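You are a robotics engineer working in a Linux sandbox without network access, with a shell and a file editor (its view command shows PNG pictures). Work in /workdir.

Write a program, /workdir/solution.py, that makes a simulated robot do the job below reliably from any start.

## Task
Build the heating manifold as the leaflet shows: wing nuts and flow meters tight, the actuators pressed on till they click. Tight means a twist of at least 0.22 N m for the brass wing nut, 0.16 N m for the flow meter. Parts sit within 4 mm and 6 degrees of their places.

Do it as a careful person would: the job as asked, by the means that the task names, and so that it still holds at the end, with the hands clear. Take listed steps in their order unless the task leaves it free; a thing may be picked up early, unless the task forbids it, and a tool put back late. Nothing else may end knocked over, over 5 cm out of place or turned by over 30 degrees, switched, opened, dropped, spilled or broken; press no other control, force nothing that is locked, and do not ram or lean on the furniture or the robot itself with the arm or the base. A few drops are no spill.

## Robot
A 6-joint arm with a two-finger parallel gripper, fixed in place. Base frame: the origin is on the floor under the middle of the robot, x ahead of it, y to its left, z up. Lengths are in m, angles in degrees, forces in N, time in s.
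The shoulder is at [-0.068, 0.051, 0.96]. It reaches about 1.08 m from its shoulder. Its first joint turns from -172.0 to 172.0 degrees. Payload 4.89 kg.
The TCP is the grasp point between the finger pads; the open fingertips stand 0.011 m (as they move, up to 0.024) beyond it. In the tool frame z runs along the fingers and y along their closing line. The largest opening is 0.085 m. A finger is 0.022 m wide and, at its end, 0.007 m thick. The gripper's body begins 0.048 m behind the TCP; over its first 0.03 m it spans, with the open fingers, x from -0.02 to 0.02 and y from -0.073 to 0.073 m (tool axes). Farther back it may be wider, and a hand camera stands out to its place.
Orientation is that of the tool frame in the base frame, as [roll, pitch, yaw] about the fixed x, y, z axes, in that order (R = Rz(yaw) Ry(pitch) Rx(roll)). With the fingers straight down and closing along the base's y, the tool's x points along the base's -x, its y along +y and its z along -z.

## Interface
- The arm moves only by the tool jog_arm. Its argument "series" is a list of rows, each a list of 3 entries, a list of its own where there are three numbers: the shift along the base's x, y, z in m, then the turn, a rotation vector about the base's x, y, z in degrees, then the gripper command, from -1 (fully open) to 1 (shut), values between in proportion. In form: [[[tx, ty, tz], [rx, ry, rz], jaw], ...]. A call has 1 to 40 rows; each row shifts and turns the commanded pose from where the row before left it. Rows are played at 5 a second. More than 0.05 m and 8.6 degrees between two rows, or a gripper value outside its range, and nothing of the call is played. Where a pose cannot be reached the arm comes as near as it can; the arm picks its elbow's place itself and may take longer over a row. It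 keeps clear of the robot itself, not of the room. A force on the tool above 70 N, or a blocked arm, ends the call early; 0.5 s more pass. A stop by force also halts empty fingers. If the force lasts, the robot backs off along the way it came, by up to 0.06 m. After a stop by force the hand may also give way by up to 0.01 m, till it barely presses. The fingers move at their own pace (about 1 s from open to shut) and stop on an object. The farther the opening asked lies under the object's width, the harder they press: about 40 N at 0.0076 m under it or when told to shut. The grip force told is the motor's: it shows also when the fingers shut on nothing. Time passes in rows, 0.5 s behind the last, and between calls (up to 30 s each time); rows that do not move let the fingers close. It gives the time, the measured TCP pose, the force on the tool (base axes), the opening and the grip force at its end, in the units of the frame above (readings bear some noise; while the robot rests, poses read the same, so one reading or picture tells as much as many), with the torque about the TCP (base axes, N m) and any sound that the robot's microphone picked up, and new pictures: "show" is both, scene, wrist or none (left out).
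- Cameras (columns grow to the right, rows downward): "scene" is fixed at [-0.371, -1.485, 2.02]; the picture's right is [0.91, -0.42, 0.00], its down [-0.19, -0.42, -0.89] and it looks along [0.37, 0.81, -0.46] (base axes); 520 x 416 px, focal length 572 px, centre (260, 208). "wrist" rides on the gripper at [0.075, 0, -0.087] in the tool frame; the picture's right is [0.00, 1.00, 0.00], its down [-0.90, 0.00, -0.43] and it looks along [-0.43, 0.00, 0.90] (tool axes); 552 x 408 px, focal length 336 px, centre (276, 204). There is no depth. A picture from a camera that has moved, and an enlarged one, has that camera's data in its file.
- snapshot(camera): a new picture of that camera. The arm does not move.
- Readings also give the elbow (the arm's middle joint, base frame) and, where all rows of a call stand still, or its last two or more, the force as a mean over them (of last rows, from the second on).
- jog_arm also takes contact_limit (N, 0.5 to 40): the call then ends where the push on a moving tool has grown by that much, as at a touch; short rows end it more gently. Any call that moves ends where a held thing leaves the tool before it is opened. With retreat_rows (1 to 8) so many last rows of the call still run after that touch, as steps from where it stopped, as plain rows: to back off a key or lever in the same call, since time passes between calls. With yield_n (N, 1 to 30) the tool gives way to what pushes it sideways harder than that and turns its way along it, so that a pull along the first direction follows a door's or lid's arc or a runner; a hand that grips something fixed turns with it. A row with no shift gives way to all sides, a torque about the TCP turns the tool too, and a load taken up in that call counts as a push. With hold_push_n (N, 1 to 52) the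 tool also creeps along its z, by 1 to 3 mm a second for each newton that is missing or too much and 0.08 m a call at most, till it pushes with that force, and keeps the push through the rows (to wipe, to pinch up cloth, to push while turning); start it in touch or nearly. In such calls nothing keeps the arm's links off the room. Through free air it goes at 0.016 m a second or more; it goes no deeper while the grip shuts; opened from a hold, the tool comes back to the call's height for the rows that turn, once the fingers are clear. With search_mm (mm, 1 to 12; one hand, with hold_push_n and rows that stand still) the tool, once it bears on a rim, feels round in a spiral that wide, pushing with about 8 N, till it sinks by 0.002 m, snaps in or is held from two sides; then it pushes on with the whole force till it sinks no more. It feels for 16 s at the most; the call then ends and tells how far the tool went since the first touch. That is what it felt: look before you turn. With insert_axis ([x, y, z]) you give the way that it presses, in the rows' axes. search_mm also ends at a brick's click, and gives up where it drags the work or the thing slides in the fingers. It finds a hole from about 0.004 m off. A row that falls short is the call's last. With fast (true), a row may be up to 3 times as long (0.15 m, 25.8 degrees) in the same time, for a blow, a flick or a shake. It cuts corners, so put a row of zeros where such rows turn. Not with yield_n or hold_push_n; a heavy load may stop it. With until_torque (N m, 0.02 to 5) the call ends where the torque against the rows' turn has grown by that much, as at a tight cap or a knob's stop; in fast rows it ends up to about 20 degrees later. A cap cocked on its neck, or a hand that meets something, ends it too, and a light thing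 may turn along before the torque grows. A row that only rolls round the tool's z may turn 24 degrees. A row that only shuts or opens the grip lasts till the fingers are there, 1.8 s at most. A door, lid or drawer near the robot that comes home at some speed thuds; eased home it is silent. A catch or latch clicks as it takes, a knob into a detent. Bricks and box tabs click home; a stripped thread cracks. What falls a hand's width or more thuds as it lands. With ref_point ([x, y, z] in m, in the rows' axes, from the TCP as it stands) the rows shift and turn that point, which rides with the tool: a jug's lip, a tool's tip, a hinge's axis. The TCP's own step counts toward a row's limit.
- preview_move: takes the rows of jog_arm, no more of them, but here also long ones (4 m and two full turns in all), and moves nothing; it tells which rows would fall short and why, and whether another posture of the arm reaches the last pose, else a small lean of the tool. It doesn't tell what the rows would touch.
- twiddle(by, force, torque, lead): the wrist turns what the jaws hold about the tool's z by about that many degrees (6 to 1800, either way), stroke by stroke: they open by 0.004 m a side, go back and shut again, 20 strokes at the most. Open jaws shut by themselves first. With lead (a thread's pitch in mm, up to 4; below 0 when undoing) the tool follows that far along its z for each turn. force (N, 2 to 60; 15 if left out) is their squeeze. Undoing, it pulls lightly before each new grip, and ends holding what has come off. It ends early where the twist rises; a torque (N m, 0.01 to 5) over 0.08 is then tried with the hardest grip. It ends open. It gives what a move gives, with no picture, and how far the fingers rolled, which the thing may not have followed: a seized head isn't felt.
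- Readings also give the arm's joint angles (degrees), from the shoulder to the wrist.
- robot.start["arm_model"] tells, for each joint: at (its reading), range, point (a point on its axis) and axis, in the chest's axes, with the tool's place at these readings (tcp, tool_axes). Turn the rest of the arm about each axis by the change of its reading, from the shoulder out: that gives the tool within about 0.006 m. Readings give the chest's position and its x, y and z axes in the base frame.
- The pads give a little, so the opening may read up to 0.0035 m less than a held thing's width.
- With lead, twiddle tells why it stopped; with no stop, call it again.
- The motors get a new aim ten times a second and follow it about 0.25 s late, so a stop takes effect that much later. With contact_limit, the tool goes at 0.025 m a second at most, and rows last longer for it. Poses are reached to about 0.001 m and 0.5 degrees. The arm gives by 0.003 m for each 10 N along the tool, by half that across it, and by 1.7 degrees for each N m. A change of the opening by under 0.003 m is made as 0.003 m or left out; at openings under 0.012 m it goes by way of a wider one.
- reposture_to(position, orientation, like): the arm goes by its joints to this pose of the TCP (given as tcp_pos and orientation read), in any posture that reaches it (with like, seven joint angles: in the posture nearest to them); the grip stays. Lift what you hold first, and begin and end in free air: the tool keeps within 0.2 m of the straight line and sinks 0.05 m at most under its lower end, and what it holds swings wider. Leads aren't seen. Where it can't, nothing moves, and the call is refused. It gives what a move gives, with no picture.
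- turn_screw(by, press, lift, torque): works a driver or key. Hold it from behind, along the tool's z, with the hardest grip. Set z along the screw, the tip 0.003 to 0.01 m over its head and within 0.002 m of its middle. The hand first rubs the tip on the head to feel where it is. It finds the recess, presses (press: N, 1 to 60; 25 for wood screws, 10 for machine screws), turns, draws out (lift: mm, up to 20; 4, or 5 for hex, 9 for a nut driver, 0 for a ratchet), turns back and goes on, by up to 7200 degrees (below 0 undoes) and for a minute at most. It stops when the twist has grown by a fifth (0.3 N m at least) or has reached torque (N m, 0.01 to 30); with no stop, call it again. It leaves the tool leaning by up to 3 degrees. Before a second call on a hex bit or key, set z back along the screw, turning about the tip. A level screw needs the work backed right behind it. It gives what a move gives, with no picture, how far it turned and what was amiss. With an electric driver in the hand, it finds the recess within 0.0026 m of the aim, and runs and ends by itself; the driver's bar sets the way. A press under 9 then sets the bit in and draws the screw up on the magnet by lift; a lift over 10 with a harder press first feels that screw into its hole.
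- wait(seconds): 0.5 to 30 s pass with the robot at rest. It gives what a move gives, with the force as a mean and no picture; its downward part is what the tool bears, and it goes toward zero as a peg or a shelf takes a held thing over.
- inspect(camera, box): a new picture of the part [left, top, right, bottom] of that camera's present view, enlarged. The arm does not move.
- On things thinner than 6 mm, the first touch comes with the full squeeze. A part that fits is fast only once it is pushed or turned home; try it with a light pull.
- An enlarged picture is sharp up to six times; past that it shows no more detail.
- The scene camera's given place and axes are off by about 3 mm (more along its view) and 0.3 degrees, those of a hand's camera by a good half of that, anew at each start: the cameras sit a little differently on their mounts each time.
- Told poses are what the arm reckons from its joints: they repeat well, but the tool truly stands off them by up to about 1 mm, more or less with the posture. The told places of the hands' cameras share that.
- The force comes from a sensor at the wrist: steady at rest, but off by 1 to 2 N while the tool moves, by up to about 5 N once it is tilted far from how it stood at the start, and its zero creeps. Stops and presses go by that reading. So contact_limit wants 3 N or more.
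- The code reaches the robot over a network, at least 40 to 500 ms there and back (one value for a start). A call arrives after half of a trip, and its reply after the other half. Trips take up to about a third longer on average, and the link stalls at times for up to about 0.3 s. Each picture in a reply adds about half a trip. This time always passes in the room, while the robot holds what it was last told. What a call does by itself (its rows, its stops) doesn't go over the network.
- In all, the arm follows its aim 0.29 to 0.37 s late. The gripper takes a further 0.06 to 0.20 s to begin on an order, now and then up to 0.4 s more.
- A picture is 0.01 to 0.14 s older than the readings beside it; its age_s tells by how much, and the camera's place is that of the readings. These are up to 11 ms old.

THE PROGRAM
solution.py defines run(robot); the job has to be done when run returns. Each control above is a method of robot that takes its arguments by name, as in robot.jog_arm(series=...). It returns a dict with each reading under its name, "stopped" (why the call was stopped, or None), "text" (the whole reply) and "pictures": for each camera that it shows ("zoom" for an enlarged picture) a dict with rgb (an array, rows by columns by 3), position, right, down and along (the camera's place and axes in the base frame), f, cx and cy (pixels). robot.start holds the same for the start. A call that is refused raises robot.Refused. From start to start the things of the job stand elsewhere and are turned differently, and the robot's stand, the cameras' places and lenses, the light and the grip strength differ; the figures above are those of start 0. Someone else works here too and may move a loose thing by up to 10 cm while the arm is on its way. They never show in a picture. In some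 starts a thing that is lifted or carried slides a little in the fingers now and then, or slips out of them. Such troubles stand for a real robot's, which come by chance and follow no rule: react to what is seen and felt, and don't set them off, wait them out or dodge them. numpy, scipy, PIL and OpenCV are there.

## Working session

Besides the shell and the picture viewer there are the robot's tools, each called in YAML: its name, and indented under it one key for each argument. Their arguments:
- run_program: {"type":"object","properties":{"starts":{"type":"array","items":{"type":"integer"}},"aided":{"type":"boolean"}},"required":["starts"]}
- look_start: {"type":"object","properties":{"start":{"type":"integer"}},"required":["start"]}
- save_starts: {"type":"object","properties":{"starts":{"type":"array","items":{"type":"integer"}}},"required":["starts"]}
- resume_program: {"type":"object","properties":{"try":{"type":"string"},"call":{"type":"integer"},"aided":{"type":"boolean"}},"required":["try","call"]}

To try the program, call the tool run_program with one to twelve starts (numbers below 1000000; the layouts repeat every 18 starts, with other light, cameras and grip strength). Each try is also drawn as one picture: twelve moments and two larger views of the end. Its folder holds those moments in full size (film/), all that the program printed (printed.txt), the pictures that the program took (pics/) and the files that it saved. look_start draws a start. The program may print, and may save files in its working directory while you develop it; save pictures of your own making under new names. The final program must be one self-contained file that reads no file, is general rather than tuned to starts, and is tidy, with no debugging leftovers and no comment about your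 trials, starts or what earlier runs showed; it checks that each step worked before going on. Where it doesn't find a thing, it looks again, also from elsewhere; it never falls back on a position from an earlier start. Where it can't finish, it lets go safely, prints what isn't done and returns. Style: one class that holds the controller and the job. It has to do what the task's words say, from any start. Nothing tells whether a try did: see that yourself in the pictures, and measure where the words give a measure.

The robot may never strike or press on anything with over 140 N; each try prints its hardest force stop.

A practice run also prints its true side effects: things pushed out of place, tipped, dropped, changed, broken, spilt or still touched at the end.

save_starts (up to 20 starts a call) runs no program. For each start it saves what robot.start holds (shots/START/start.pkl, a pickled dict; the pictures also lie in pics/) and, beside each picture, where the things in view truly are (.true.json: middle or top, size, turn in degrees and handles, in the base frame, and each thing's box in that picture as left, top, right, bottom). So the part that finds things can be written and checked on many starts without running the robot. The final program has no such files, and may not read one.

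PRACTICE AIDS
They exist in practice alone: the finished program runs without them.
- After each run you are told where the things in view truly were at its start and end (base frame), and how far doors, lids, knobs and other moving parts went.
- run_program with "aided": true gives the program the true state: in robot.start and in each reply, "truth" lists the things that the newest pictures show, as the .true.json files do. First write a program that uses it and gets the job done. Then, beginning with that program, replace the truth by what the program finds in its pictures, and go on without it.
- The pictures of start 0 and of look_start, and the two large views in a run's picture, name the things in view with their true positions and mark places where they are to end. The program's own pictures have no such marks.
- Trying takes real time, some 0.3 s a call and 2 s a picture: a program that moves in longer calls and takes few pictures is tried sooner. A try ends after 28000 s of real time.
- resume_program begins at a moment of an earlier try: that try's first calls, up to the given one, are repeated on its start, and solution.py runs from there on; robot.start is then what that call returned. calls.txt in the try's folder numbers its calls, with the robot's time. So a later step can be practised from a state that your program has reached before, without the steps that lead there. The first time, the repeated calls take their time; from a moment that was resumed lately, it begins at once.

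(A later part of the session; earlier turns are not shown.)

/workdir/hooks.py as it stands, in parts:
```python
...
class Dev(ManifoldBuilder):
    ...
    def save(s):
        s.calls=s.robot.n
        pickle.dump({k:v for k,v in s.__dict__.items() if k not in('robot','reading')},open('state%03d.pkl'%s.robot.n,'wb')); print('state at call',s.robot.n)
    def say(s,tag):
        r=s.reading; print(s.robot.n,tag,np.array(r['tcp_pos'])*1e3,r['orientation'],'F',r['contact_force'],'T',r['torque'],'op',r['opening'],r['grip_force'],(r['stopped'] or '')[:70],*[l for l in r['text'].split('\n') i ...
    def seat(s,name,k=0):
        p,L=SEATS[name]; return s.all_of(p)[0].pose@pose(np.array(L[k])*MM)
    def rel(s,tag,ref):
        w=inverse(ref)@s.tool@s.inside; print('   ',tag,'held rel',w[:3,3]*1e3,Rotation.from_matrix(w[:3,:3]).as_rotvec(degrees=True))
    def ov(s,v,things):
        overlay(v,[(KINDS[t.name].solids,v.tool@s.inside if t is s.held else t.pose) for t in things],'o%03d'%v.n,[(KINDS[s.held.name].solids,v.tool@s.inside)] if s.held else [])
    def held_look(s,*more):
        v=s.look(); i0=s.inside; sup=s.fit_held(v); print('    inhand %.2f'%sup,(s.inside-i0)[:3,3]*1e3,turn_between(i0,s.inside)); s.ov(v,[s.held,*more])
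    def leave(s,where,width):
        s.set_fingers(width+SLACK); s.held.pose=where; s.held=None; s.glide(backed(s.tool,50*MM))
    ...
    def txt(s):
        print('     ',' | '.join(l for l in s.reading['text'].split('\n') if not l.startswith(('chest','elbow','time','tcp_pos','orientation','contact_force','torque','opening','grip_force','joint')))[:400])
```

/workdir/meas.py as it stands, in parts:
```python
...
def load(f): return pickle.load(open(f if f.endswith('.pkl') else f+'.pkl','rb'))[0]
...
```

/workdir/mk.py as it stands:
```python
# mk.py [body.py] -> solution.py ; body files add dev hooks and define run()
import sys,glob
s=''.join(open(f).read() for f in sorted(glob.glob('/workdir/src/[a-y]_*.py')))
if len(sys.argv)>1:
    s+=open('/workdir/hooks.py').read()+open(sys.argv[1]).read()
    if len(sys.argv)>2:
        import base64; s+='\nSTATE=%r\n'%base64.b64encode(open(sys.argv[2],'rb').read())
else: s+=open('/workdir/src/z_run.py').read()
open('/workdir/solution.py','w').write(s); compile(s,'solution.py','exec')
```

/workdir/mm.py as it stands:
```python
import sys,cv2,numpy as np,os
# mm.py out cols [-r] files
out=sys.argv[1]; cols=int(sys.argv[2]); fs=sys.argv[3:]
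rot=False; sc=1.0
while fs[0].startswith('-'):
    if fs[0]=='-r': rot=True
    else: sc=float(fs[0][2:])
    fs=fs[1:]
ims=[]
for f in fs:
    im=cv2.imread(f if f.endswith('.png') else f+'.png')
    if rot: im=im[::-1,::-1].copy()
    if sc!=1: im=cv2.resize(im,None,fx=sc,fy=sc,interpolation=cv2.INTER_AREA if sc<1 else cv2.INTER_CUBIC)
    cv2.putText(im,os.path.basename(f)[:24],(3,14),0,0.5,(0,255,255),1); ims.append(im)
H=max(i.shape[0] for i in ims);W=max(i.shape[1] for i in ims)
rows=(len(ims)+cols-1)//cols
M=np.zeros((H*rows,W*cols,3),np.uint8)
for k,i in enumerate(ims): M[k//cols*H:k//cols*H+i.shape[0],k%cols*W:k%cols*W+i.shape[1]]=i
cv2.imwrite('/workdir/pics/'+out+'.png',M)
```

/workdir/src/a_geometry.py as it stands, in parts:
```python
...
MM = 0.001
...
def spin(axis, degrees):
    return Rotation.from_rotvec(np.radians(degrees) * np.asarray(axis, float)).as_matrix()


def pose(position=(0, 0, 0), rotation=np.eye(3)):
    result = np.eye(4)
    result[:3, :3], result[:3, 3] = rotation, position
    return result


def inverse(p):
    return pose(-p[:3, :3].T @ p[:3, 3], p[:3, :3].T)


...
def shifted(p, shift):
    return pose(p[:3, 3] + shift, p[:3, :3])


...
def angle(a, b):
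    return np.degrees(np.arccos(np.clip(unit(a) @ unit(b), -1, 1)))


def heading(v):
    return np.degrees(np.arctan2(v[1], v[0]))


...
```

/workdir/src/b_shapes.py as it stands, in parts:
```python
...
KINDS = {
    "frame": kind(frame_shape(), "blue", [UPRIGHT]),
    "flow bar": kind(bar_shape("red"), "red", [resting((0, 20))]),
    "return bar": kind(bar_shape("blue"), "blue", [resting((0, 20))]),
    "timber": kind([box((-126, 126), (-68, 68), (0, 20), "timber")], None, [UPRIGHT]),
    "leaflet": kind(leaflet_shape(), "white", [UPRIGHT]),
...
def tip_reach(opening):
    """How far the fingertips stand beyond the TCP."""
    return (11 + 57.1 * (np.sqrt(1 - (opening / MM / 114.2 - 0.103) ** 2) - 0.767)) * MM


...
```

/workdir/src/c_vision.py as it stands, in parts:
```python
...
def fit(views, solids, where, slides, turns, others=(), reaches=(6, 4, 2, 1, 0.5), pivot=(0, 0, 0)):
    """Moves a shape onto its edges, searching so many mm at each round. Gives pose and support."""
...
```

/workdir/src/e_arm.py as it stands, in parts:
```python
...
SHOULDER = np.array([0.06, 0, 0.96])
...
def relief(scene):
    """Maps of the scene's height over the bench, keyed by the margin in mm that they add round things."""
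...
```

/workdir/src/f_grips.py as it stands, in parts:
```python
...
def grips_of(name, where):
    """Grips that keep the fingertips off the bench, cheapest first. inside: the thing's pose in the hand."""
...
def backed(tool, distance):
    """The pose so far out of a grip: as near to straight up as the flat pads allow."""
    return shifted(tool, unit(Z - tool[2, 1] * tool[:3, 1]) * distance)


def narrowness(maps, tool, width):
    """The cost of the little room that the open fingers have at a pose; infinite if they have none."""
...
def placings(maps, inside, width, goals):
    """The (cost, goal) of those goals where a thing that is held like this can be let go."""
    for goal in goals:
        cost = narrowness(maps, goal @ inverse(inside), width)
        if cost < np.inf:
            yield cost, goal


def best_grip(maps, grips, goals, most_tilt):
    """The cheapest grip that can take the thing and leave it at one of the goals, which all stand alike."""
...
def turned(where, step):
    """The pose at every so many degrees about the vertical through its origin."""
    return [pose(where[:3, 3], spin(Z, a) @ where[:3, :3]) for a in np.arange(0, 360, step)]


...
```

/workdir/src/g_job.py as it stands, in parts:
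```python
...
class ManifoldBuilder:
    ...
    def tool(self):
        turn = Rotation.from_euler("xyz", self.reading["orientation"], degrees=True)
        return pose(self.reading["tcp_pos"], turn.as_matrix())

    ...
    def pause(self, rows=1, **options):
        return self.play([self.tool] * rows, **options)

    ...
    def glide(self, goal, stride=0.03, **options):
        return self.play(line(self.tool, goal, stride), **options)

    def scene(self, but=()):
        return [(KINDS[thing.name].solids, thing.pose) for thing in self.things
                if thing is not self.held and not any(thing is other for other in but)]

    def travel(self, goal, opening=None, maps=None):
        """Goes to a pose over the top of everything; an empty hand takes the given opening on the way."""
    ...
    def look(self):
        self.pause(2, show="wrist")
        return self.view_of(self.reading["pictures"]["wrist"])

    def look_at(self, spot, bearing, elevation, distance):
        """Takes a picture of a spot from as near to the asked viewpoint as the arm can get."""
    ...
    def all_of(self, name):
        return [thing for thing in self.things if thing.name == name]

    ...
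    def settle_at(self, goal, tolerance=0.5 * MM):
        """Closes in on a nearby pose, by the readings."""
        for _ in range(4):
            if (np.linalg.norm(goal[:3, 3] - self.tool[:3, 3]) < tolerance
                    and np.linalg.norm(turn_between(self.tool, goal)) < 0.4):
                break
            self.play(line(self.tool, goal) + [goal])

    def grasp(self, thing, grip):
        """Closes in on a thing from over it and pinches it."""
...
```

resume_program:
  try: "015_start0"
  call: 249

```text
start 0: the program ran to its end; ended at 666 s after 67 calls; force stops 0; side effects: mf ring1 is still touched; picture: runs/016_start0/film.png
truly, at the start (base frame, m): manifold frame middle [0.552, 0.66, 0.785], turned -51.0 degrees; flow bar middle [0.401, 0.459, 0.78], turned -46.0 degrees; return bar middle [0.457, 0.514, 0.78], turned -46.0 degrees; bar clamp middle [0.593, 0.342, 0.75], turned 133.0 degrees; bar clamp middle [0.644, 0.246, 0.75], turned -145.0 degrees; lock ring middle [0.424, 0.863, 0.747], turned 125.0 degrees; lock ring middle [0.215, 0.605, 0.747], turned 64.0 degrees; lock ring middle [0.256, 0.643, 0.747], turned -46.0 degrees; brass wing nut middle [0.712, 0.296, 0.748], turned 146.0 degrees; flow meter middle [0.284, 0.737, 0.752], turned -113.0 degrees; valve actuator middle [0.703, 0.443, 0.761], turned -110.0 degrees; flow meter middle [0.188, 0.711, 0.752], turned 168.0 degrees; valve actuator middle [0.77, 0.334, 0.761], turned 71.0 degrees; valve actuator middle [0.861, 0.29, 0.761], turned 128.0 degrees; valve actuator middle [0.886, 0.453, 0.761], turned 37.0 degrees; timber rest middle [0.44, 0.474, 0.75], turned -46.0 degrees
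truly, at the end (base frame, m): manifold frame middle [0.551, 0.66, 0.785], turned -51.0 degrees; flow bar middle [0.576, 0.701, 0.794], turned -51.0 degrees; return bar middle [0.505, 0.646, 0.794], turned -51.0 degrees; bar clamp middle [0.636, 0.554, 0.809], turned -51.0 degrees; bar clamp middle [0.466, 0.765, 0.809], turned 129.0 degrees; lock ring middle [0.539, 0.745, 0.843], turned 79.0 degrees; lock ring middle [0.215, 0.605, 0.747], turned 64.0 degrees; lock ring middle [0.256, 0.643, 0.747], turned -46.0 degrees; brass wing nut middle [0.466, 0.765, 0.83], turned -92.0 degrees; brass wing nut middle [0.712, 0.296, 0.748], turned 146.0 degrees; flow meter middle [0.284, 0.737, 0.752], turned -113.0 degrees; valve actuator middle [0.703, 0.443, 0.761], turned -110.0 degrees; flow meter middle [0.54, 0.746, 0.843], turned -162.0 degrees; valve actuator middle [0.77, 0.334, 0.761], turned 71.0 degrees; valve actuator middle [0.861, 0.29, 0.761], turned 128.0 degrees; valve actuator middle [0.886, 0.453, 0.761], turned 37.0 degrees
clear [1, 1, 1, 1, 1, 1, 1, 1, 1, 1, 1, 1, 1] [ 48.55  65.71  31.33  97.04  90.   -80.34]
255 down [539.9 745.9 850.2] [179.8, -0.1, 8.7] F [0.0, -0.6, 0.6] T [0.07, 0.0, 0.02] op 0.036 0.1 
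257 turn0 [539.3 745.9 849.7] [-179.9, 0.1, -110.9] F [-0.1, -1.0, -1.4] T [0.11, 0.02, 0.01] op 0.0257 39.9 
269 turn3 [539.8 746.5 848.2] [-180.0, 0.0, -111.2] F [1.9, 2.1, 0.4] T [0.31, -0.06, 0.05] op 0.0257 39.9 
282 turn6 [539.4 746.3 848.7] [-179.9, 0.1, -111.2] F [1.4, 2.7, 0.7] T [0.2, -0.02, 0.03] op 0.0257 40.3 
290 turn8 [539.7 746.3 848.5] [180.0, -0.1, -90.5] F [0.0, -0.7, 0.8] T [0.12, 0.07, -0.09] op 0.0257 39.6 stopped in row 9: the torque grew by the amount asked; the commanded p
state at call 290
0 -92.8 0.15 0.5 | 1 -95.8 0.19 0.4 | 2 -98.8 0.21 0.8 | 3 -101.7 0.24 0.7 | 4 -104.8 0.24 0.5 | 5 -107.8 0.29 0.4 | 6 -110.7 0.31 0.2 | 7 -113.8 0.3 0.5 | 8 -116.7 0.4 0.6 | 
      
state at call 302
(0.7128712871287128, False) [-3.98  0.   25.6 ] 7.500000000000012
310 closed [424.4 863.5 765.3] [179.8, -7.4, 113.6] F [-0.7, -0.9, 0.3] T [0.15, -0.09, -0.01] op 0.0283 39.7 
    inhand 0.39 [0.69 0.17 0.19] [-0.   -0.01 -0.  ]
    low held rel [ 0.13 -0.3  44.25] [-0.15  0.25 -0.06]
state at call 314
315 down [539.6 745.7 860.6] [179.8, -7.4, 67.4] F [-0.3, -0.7, 1.4] T [0.13, -0.04, 0.03] op 0.0283 40.4 stopped in row 2: the force on the tool changed by as much as was aske
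    down held rel [-0.02  0.33  1.55] [ 0.08 -0.18 -0.12]
    inhand 0.36 [-0.61  0.15 -0.16] [ 0.   -0.02  0.  ]
state at call 316
```

```bash
cd /workdir; python3 mm.py a 4 -s0.7 runs/016_start0/o*.png; head -c 1500 runs/016_start0/printed.txt
```

```text
clear [1, 1, 1, 1, 1, 1, 1, 1, 1, 1, 1, 1, 1] [ 48.55  65.71  31.33  97.04  90.   -80.34]
255 down [539.9 745.9 850.2] [179.8, -0.1, 8.7] F [0.0, -0.6, 0.6] T [0.07, 0.0, 0.02] op 0.036 0.1 
257 turn0 [539.3 745.9 849.7] [-179.9, 0.1, -110.9] F [-0.1, -1.0, -1.4] T [0.11, 0.02, 0.01] op 0.0257 39.9 
269 turn3 [539.8 746.5 848.2] [-180.0, 0.0, -111.2] F [1.9, 2.1, 0.4] T [0.31, -0.06, 0.05] op 0.0257 39.9 
282 turn6 [539.4 746.3 848.7] [-179.9, 0.1, -111.2] F [1.4, 2.7, 0.7] T [0.2, -0.02, 0.03] op 0.0257 40.3 
290 turn8 [539.7 746.3 848.5] [180.0, -0.1, -90.5] F [0.0, -0.7, 0.8] T [0.12, 0.07, -0.09] op 0.0257 39.6 stopped in row 9: the torque grew by the amount asked; the commanded p
state at call 290
0 -92.8 0.15 0.5 | 1 -95.8 0.19 0.4 | 2 -98.8 0.21 0.8 | 3 -101.7 0.24 0.7 | 4 -104.8 0.24 0.5 | 5 -107.8 0.29 0.4 | 6 -110.7 0.31 0.2 | 7 -113.8 0.3 0.5 | 8 -116.7 0.4 0.6 | 
      
state at call 302
(0.7128712871287128, False) [-3.98  0.   25.6 ] 7.500000000000012
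310 closed [424.4 863.5 765.3] [179.8, -7.4, 113.6] F [-0.7, -0.9, 0.3] T [0.15, -0.09, -0.01] op 0.0283 39.7 
    inhand 0.39 [0.69 0.17 0.19] [-0.   -0.01 -0.  ]
    low held rel [ 0.13 -0.3  44.25] [-0.15  0.25 -0.06]
state at call 314
315 down [539.6 745.7 860.6] [179.8, -7.4, 67.4] F [-0.3, -0.7, 1.4] T [0.13, -0.04, 0.03] op 0.0283 40.4 stopped in row 2: the force on the tool changed by as much as was aske
    down held rel [-0.02  0.33  1.55] [ 0.08 -0.18 -0.12]
    inhand 0.36 [-0.61  0.15 -0.16] [ 0.   -0.0
```

View /workdir/pics/a.png

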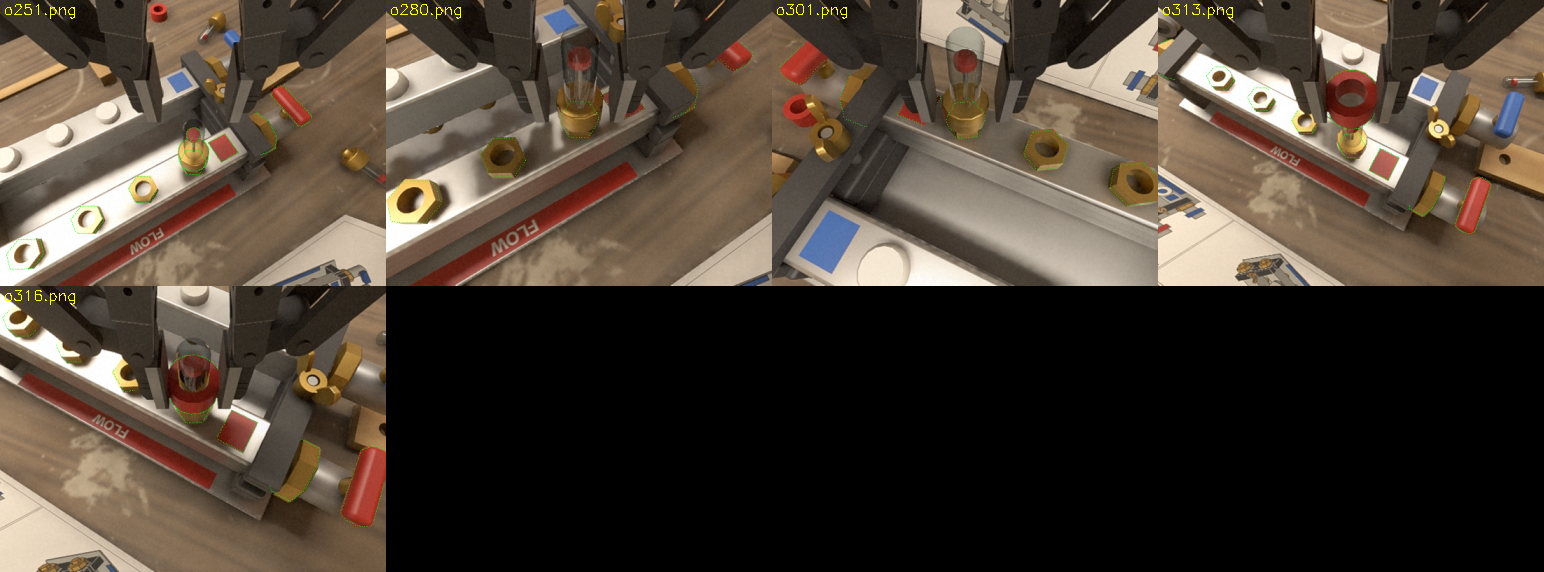

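```bash
cd /workdir
cat > body.py <<'EOF'
def run(robot):
    b=Dev(robot); bar=b.all_of('return bar')[0]
    b.held.fitted=True; b.leave(b.S,28.8*MM)
    v=b.look_at(bar.pose[:3,3],b.ahead,70,.3); w,sup=fit([v],KINDS[bar.name].solids,bar.pose,(3*bar.pose[:3,0],bar.pose[:3,1]),(.5*Z,),b.scene([bar])); print('bar',sup,(inverse(bar.pose)@w)[:3,3]*1e3); bar.pose=w
    for name,k,h,par in(('nut',1,8.7,b.frame),('actuator',0,7.4,bar)):
        th=[t for t in b.all_of(name) if not t.fitted][0]; S=b.seat(name,k); maps=relief(b.scene([th])); goals=turned(shifted(S,Z*5*MM),15)
        g=best_grip(maps,grips_of(name,th.pose),goals,65); S=shifted(next(placings(maps,g.inside,g.width,goals))[1],-Z*5*MM)
        print(b.grasp(th,g),g.inside[:3,3]*1e3,angle(g.tool[:3,2],-Z)); b.say('closed')
        b.glide(backed(b.tool,50*MM))
        b.travel(shifted(S,Z*30*MM)@inverse(b.inside)); b.held_look(par)
        b.settle_at(shifted(S,Z*(h+3)*MM)@inverse(b.inside)); b.rel('low',S); b.S=S; b.save()
        b.glide(shifted(S,-Z*3*MM)@inverse(b.inside),contact_limit=4); b.say('down'); b.rel('down',S)
        b.pause(3,hold_push_n=8,search_mm=4,insert_axis=[0,0,-1]); b.txt(); b.rel('s',S)
        b.held_look(par); w=b.tool@b.inside; b.save()
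        b.leave(w,g.width); b.ov(b.look(),[th,par])
    T=pose(S[:3,3]+Z*(56*MM+tip_reach(0)),spin(Z,b.ahead)@np.diag([1,-1,-1]))
    b.travel(shifted(T,Z*40*MM),0.0001); b.settle_at(shifted(T,Z*12*MM)); b.save()
    b.glide(shifted(T,-Z*3*MM),contact_limit=4); b.say('touch'); print((b.tool-T)[:3,3]*1e3)
    for f in (10,20,30,45):
        b.pause(5,hold_push_n=f); b.say('press'); b.txt(); print((b.tool-T)[:3,3]*1e3)
    b.glide(shifted(T,Z*40*MM)); b.opening=85*MM; b.ov(b.look_at(S[:3,3],b.ahead,40,.25),[th,par])
EOF
python3 mk.py body.py runs/016_start0/state316.pkl
```

```text
(no output)
```

resume_program:
  try: "016_start0"
  call: 316

```text
start 0: the program crashed; ended at 676 s after 4 calls; force stops 0; side effects: none; picture: runs/017_start0/film.png
truly, at the start (base frame, m): manifold frame middle [0.552, 0.66, 0.785], turned -51.0 degrees; flow bar middle [0.401, 0.459, 0.78], turned -46.0 degrees; return bar middle [0.457, 0.514, 0.78], turned -46.0 degrees; bar clamp middle [0.593, 0.342, 0.75], turned 133.0 degrees; bar clamp middle [0.644, 0.246, 0.75], turned -145.0 degrees; lock ring middle [0.424, 0.863, 0.747], turned 125.0 degrees; lock ring middle [0.215, 0.605, 0.747], turned 64.0 degrees; lock ring middle [0.256, 0.643, 0.747], turned -46.0 degrees; brass wing nut middle [0.712, 0.296, 0.748], turned 146.0 degrees; flow meter middle [0.284, 0.737, 0.752], turned -113.0 degrees; valve actuator middle [0.703, 0.443, 0.761], turned -110.0 degrees; flow meter middle [0.188, 0.711, 0.752], turned 168.0 degrees; valve actuator middle [0.77, 0.334, 0.761], turned 71.0 degrees; valve actuator middle [0.861, 0.29, 0.761], turned 128.0 degrees; valve actuator middle [0.886, 0.453, 0.761], turned 37.0 degrees; timber rest middle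 [0.44, 0.474, 0.75], turned -46.0 degrees
truly, at the end (base frame, m): manifold frame middle [0.551, 0.66, 0.785], turned -51.0 degrees; flow bar middle [0.576, 0.701, 0.794], turned -51.0 degrees; return bar middle [0.505, 0.646, 0.794], turned -51.0 degrees; bar clamp middle [0.636, 0.554, 0.809], turned -51.0 degrees; bar clamp middle [0.466, 0.765, 0.809], turned 129.0 degrees; lock ring middle [0.539, 0.745, 0.843], turned 79.0 degrees; lock ring middle [0.215, 0.605, 0.747], turned 64.0 degrees; lock ring middle [0.256, 0.643, 0.747], turned -46.0 degrees; brass wing nut middle [0.466, 0.765, 0.83], turned -92.0 degrees; brass wing nut middle [0.712, 0.296, 0.748], turned 146.0 degrees; flow meter middle [0.284, 0.737, 0.752], turned -113.0 degrees; valve actuator middle [0.703, 0.443, 0.761], turned -110.0 degrees; valve actuator middle [0.77, 0.334, 0.761], turned 71.0 degrees; flow meter middle [0.492, 0.947, 0.752], turned 60.0 degrees; valve actuator middle [0.861, 0.29, 0.761], turned 128.0 degrees; valve actuator middle [0.886, 0.453, 0.761], turned 37.0 degrees
bar 0.801273470143557 [ 0.29 -0.08  0.  ]
Traceback (most recent call last):
  File "solution.py", line 1145, in run
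    g=best_grip(maps,grips_of(name,th.pose),goals,65); S=shifted(next(placings(maps,g.inside,g.width,goals))[1],-Z*5*MM)
                                                                                    ^^^^^^^^
AttributeError: 'NoneType' object has no attribute 'inside'
```

```bash
cd /workdir; python3 mm.py a 4 -s0.7 runs/017_start0/o*.png; head -c 1300 runs/017_start0/printed.txt
```

```text
bar 0.801273470143557 [ 0.29 -0.08  0.  ]
Traceback (most recent call last):
  File "solution.py", line 1145, in run
    g=best_grip(maps,grips_of(name,th.pose),goals,65); S=shifted(next(placings(maps,g.inside,g.width,goals))[1],-Z*5*MM)
                                                                                    ^^^^^^^^
AttributeError: 'NoneType' object has no attribute 'inside'[ WARN:0@0.010] global loadsave.cpp:275 findDecoder imread_('runs/017_start0/o*.png'): can't open/read file: check file path/integrity
Traceback (most recent call last):
  File "/workdir/mm.py", line 13, in <module>
    if sc!=1: im=cv2.resize(im,None,fx=sc,fy=sc,interpolation=cv2.INTER_AREA if sc<1 else cv2.INTER_CUBIC)
                 ~~~~~~~~~~^^^^^^^^^^^^^^^^^^^^^^^^^^^^^^^^^^^^^^^^^^^^^^^^^^^^^^^^^^^^^^^^^^^^^^^^^^^^^^^
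cv2.error: OpenCV(4.12.0) /io/opencv/modules/imgproc/src/resize.cpp:4208: error: (-215:Assertion failed) !ssize.empty() in function 'resize'
```

View /workdir/pics/a.png

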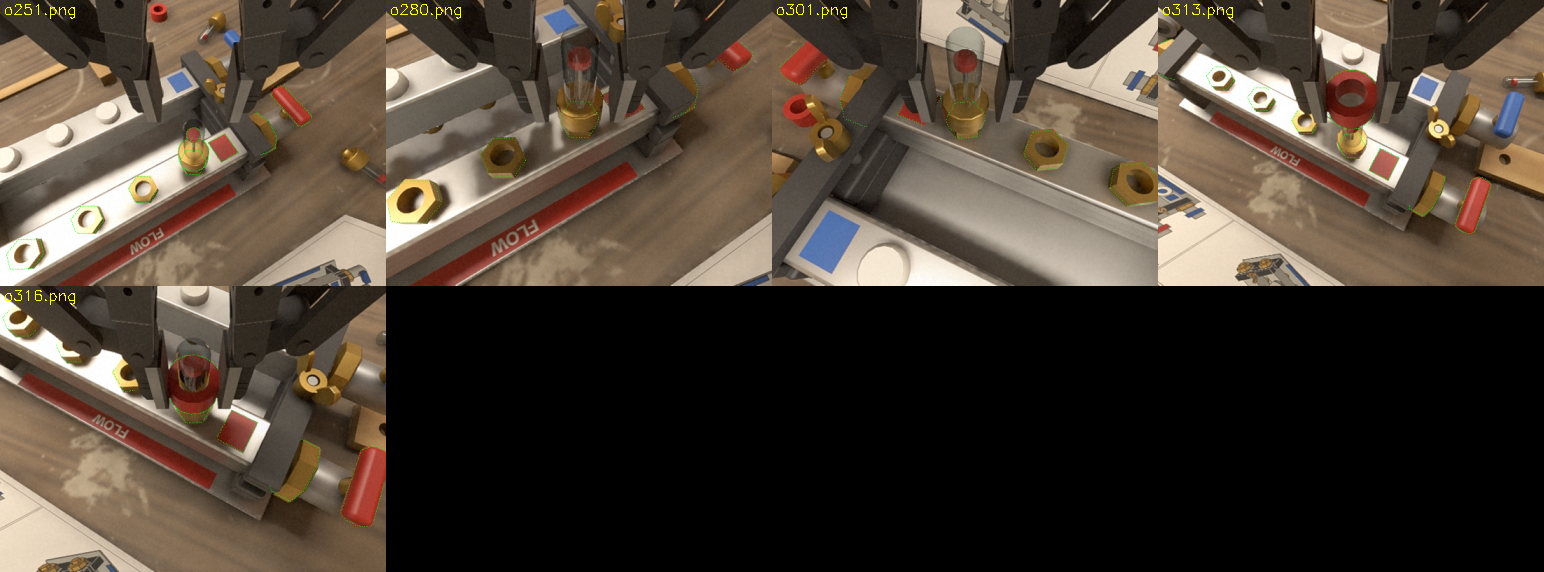

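```bash
cd /workdir; cat > t2.py <<'EOF'
from dev import *
S=pickle.load(open('runs/016_start0/state316.pkl','rb'))
T=S['things']; F=S['frame'].pose
S['held'].pose=S['S']
for name,seat in(('nut',F@pose((.135,0,.085))),('actuator',F@pose((-.075,-.045,.075)))):
  for th in [t for t in T if t.name==name and not t.fitted]:
    maps=relief([(KINDS[t.name].solids,t.pose) for t in T if t is not th]); goals=turned(seat,15)
    G=grips_of(name,th.pose); n=[0,0,0]; print(name,th.pose[:3,3],heading(th.pose[:3,2]),np.linalg.norm(th.pose[:2,3]-SHOULDER[:2]),len(G))
    for g in G:
        tilt=angle((goals[0]@inverse(g.inside))[:3,2],-Z)
        if tilt>65: continue
        n[0]+=1
        if narrowness(maps,g.tool,g.width)==np.inf: continue
        n[1]+=1
        k=len(list(placings(maps,g.inside,g.width,goals))); n[2]+=k>0
        if k and n[2]<3: print('  ',round(tilt),round(g.cost,2),k)
    print(n)
EOF
export OMP_NUM_THREADS=1 OPENBLAS_NUM_THREADS=1; timeout 500 python3 t2.py
```

```text
nut [0.7052 0.2857 0.7484] 58.935279985427066 0.7055876648507285 128
[10, 0, 0]
actuator [0.8624 0.436  0.7615] 36.43009207425703 0.9132022641960715 828
[180, 0, 0]
actuator [0.7601 0.307  0.7615] 69.79134642481696 0.7644745402383494 828
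   60 0.44 9
   60 0.44 12
[180, 58, 58]
actuator [0.7114 0.4689 0.7615] -108.7315350067289 0.8026673174391622 828
   60 0.44 9
   60 0.44 12
[180, 143, 143]
actuator [0.8781 0.2672 0.7615] 128.9823109812462 0.8606597639416289 828
   60 0.44 9
   60 0.44 12
[180, 108, 108]
```

```bash
cd /workdir; sed -i "s/for name,k,h,par in(('nut',1,8.7,b.frame),('actuator',0,7.4,bar)):/for name,k,h,par in(('actuator',0,7.4,bar),):/; s/if not t.fitted\]\[0\]/if not t.fitted][2]/" body.py; python3 mk.py body.py runs/016_start0/state316.pkl
```

```text
(no output)
```

resume_program:
  try: "016_start0"
  call: 316

```text
start 0: the program ran to its end; ended at 752 s after 37 calls; force stops 0; side effects: none; picture: runs/018_start0/film.png
truly, at the start (base frame, m): manifold frame middle [0.552, 0.66, 0.785], turned -51.0 degrees; flow bar middle [0.401, 0.459, 0.78], turned -46.0 degrees; return bar middle [0.457, 0.514, 0.78], turned -46.0 degrees; bar clamp middle [0.593, 0.342, 0.75], turned 133.0 degrees; bar clamp middle [0.644, 0.246, 0.75], turned -145.0 degrees; lock ring middle [0.424, 0.863, 0.747], turned 125.0 degrees; lock ring middle [0.215, 0.605, 0.747], turned 64.0 degrees; lock ring middle [0.256, 0.643, 0.747], turned -46.0 degrees; brass wing nut middle [0.712, 0.296, 0.748], turned 146.0 degrees; flow meter middle [0.284, 0.737, 0.752], turned -113.0 degrees; valve actuator middle [0.703, 0.443, 0.761], turned -110.0 degrees; flow meter middle [0.188, 0.711, 0.752], turned 168.0 degrees; valve actuator middle [0.77, 0.334, 0.761], turned 71.0 degrees; valve actuator middle [0.861, 0.29, 0.761], turned 128.0 degrees; valve actuator middle [0.886, 0.453, 0.761], turned 37.0 degrees; timber rest middle [0.44, 0.474, 0.75], turned -46.0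 degrees
truly, at the end (base frame, m): manifold frame middle [0.551, 0.66, 0.785], turned -51.0 degrees; flow bar middle [0.576, 0.701, 0.794], turned -51.0 degrees; return bar middle [0.505, 0.646, 0.794], turned -51.0 degrees; bar clamp middle [0.636, 0.554, 0.809], turned -51.0 degrees; bar clamp middle [0.466, 0.765, 0.809], turned 129.0 degrees; lock ring middle [0.539, 0.745, 0.843], turned 79.0 degrees; lock ring middle [0.215, 0.605, 0.747], turned 64.0 degrees; lock ring middle [0.256, 0.643, 0.747], turned -46.0 degrees; brass wing nut middle [0.466, 0.765, 0.83], turned -92.0 degrees; brass wing nut middle [0.712, 0.296, 0.748], turned 146.0 degrees; flow meter middle [0.284, 0.737, 0.752], turned -113.0 degrees; valve actuator middle [0.468, 0.691, 0.838], turned 128.0 degrees; flow meter middle [0.54, 0.746, 0.843], turned -162.0 degrees; valve actuator middle [0.77, 0.334, 0.761], turned 71.0 degrees; flow meter middle [0.492, 0.947, 0.752], turned 60.0 degrees; valve actuator middle [0.861, 0.29, 0.761], turned 128.0 degrees
bar 0.7949042255759879 [ 0.28 -0.22  0.  ]
(0.7788457360351457, False) [23.33 -0.   33.48] 45.0
328 closed [697.8 430.7 768.6] [179.5, -45.2, 70.8] F [-2.4, -1.9, -1.6] T [0.41, -0.34, -0.19] op 0.0427 38.1 
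    inhand 0.23 [-0.15  0.1  -0.42] [-0.    0.35  0.  ]
    low held rel [ 0.47  0.16 10.29] [ 0.05 -0.01  0.34]
state at call 334
335 down [463.4 696.5 853.3] [-180.0, 45.0, 129.0] F [2.9, 0.8, 2.0] T [0.29, 0.51, -0.11] op 0.0427 38.2 stopped in row 1: the force on the tool changed by as much as was aske
    down held rel [0.54 1.02 2.78] [ 0.15 -0.01 -0.16]
      mean force: [2.23, 0.78, 10.13] | the tool went since the first touch: [0.0, 0.0016, 0.0002] | stopped in row 3: it sank and bears again, or is held from two sides; the commanded pose is now the measured one
    s held rel [1.1  1.53 1.7 ] [-0.76  0.54  0.97]
    inhand 0.17 [-0.04 -0.04 -0.04] [-0.    0.01  0.  ]
state at call 337
state at call 345
346 touch [468.1 689.8 890.9] [179.9, 0.1, 38.8] F [-0.8, -0.9, 1.4] T [0.17, -0.13, 0.01] op 0.0 30.0 stopped in row 1: the force on the tool changed by as much as was aske
[-0.05 -0.15  0.8 ]
347 press [468.4 690.  890.7] [179.9, 0.0, 38.8] F [-1.7, -2.6, 9.8] T [0.16, -0.07, 0.01] op 0.0 30.1 
      mean force: [-1.34, -2.12, 8.41]
[0.25 0.05 0.6 ]
348 press [468.8 690.3 890.4] [-180.0, -0.1, 38.8] F [-3.1, -4.6, 20.9] T [0.12, 0.04, 0.01] op 0.0 29.9 
      mean force: [-2.68, -3.82, 18.34]
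[0.65 0.35 0.3 ]
349 press [468.5 690.5 890.2] [-180.0, -0.4, 38.8] F [-2.1, -4.3, 29.5] T [0.03, 0.09, 0.02] op 0.0 30.2 
      mean force: [-2.71, -4.29, 27.58]
[0.35 0.55 0.1 ]
350 press [468.3 690.  889.2] [-180.0, -0.3, 38.8] F [-6.8, -8.2, 44.8] T [-0.18, 0.17, 0.03] op 0.0 30.2  heard: snap
      mean force: [-5.93, -7.51, 41.46] | heard: snap
[ 0.15  0.05 -0.9 ]
```

```bash
cd /workdir; python3 mm.py a 4 -s0.7 runs/018_start0/o*.png
```

```text
(no output)
```

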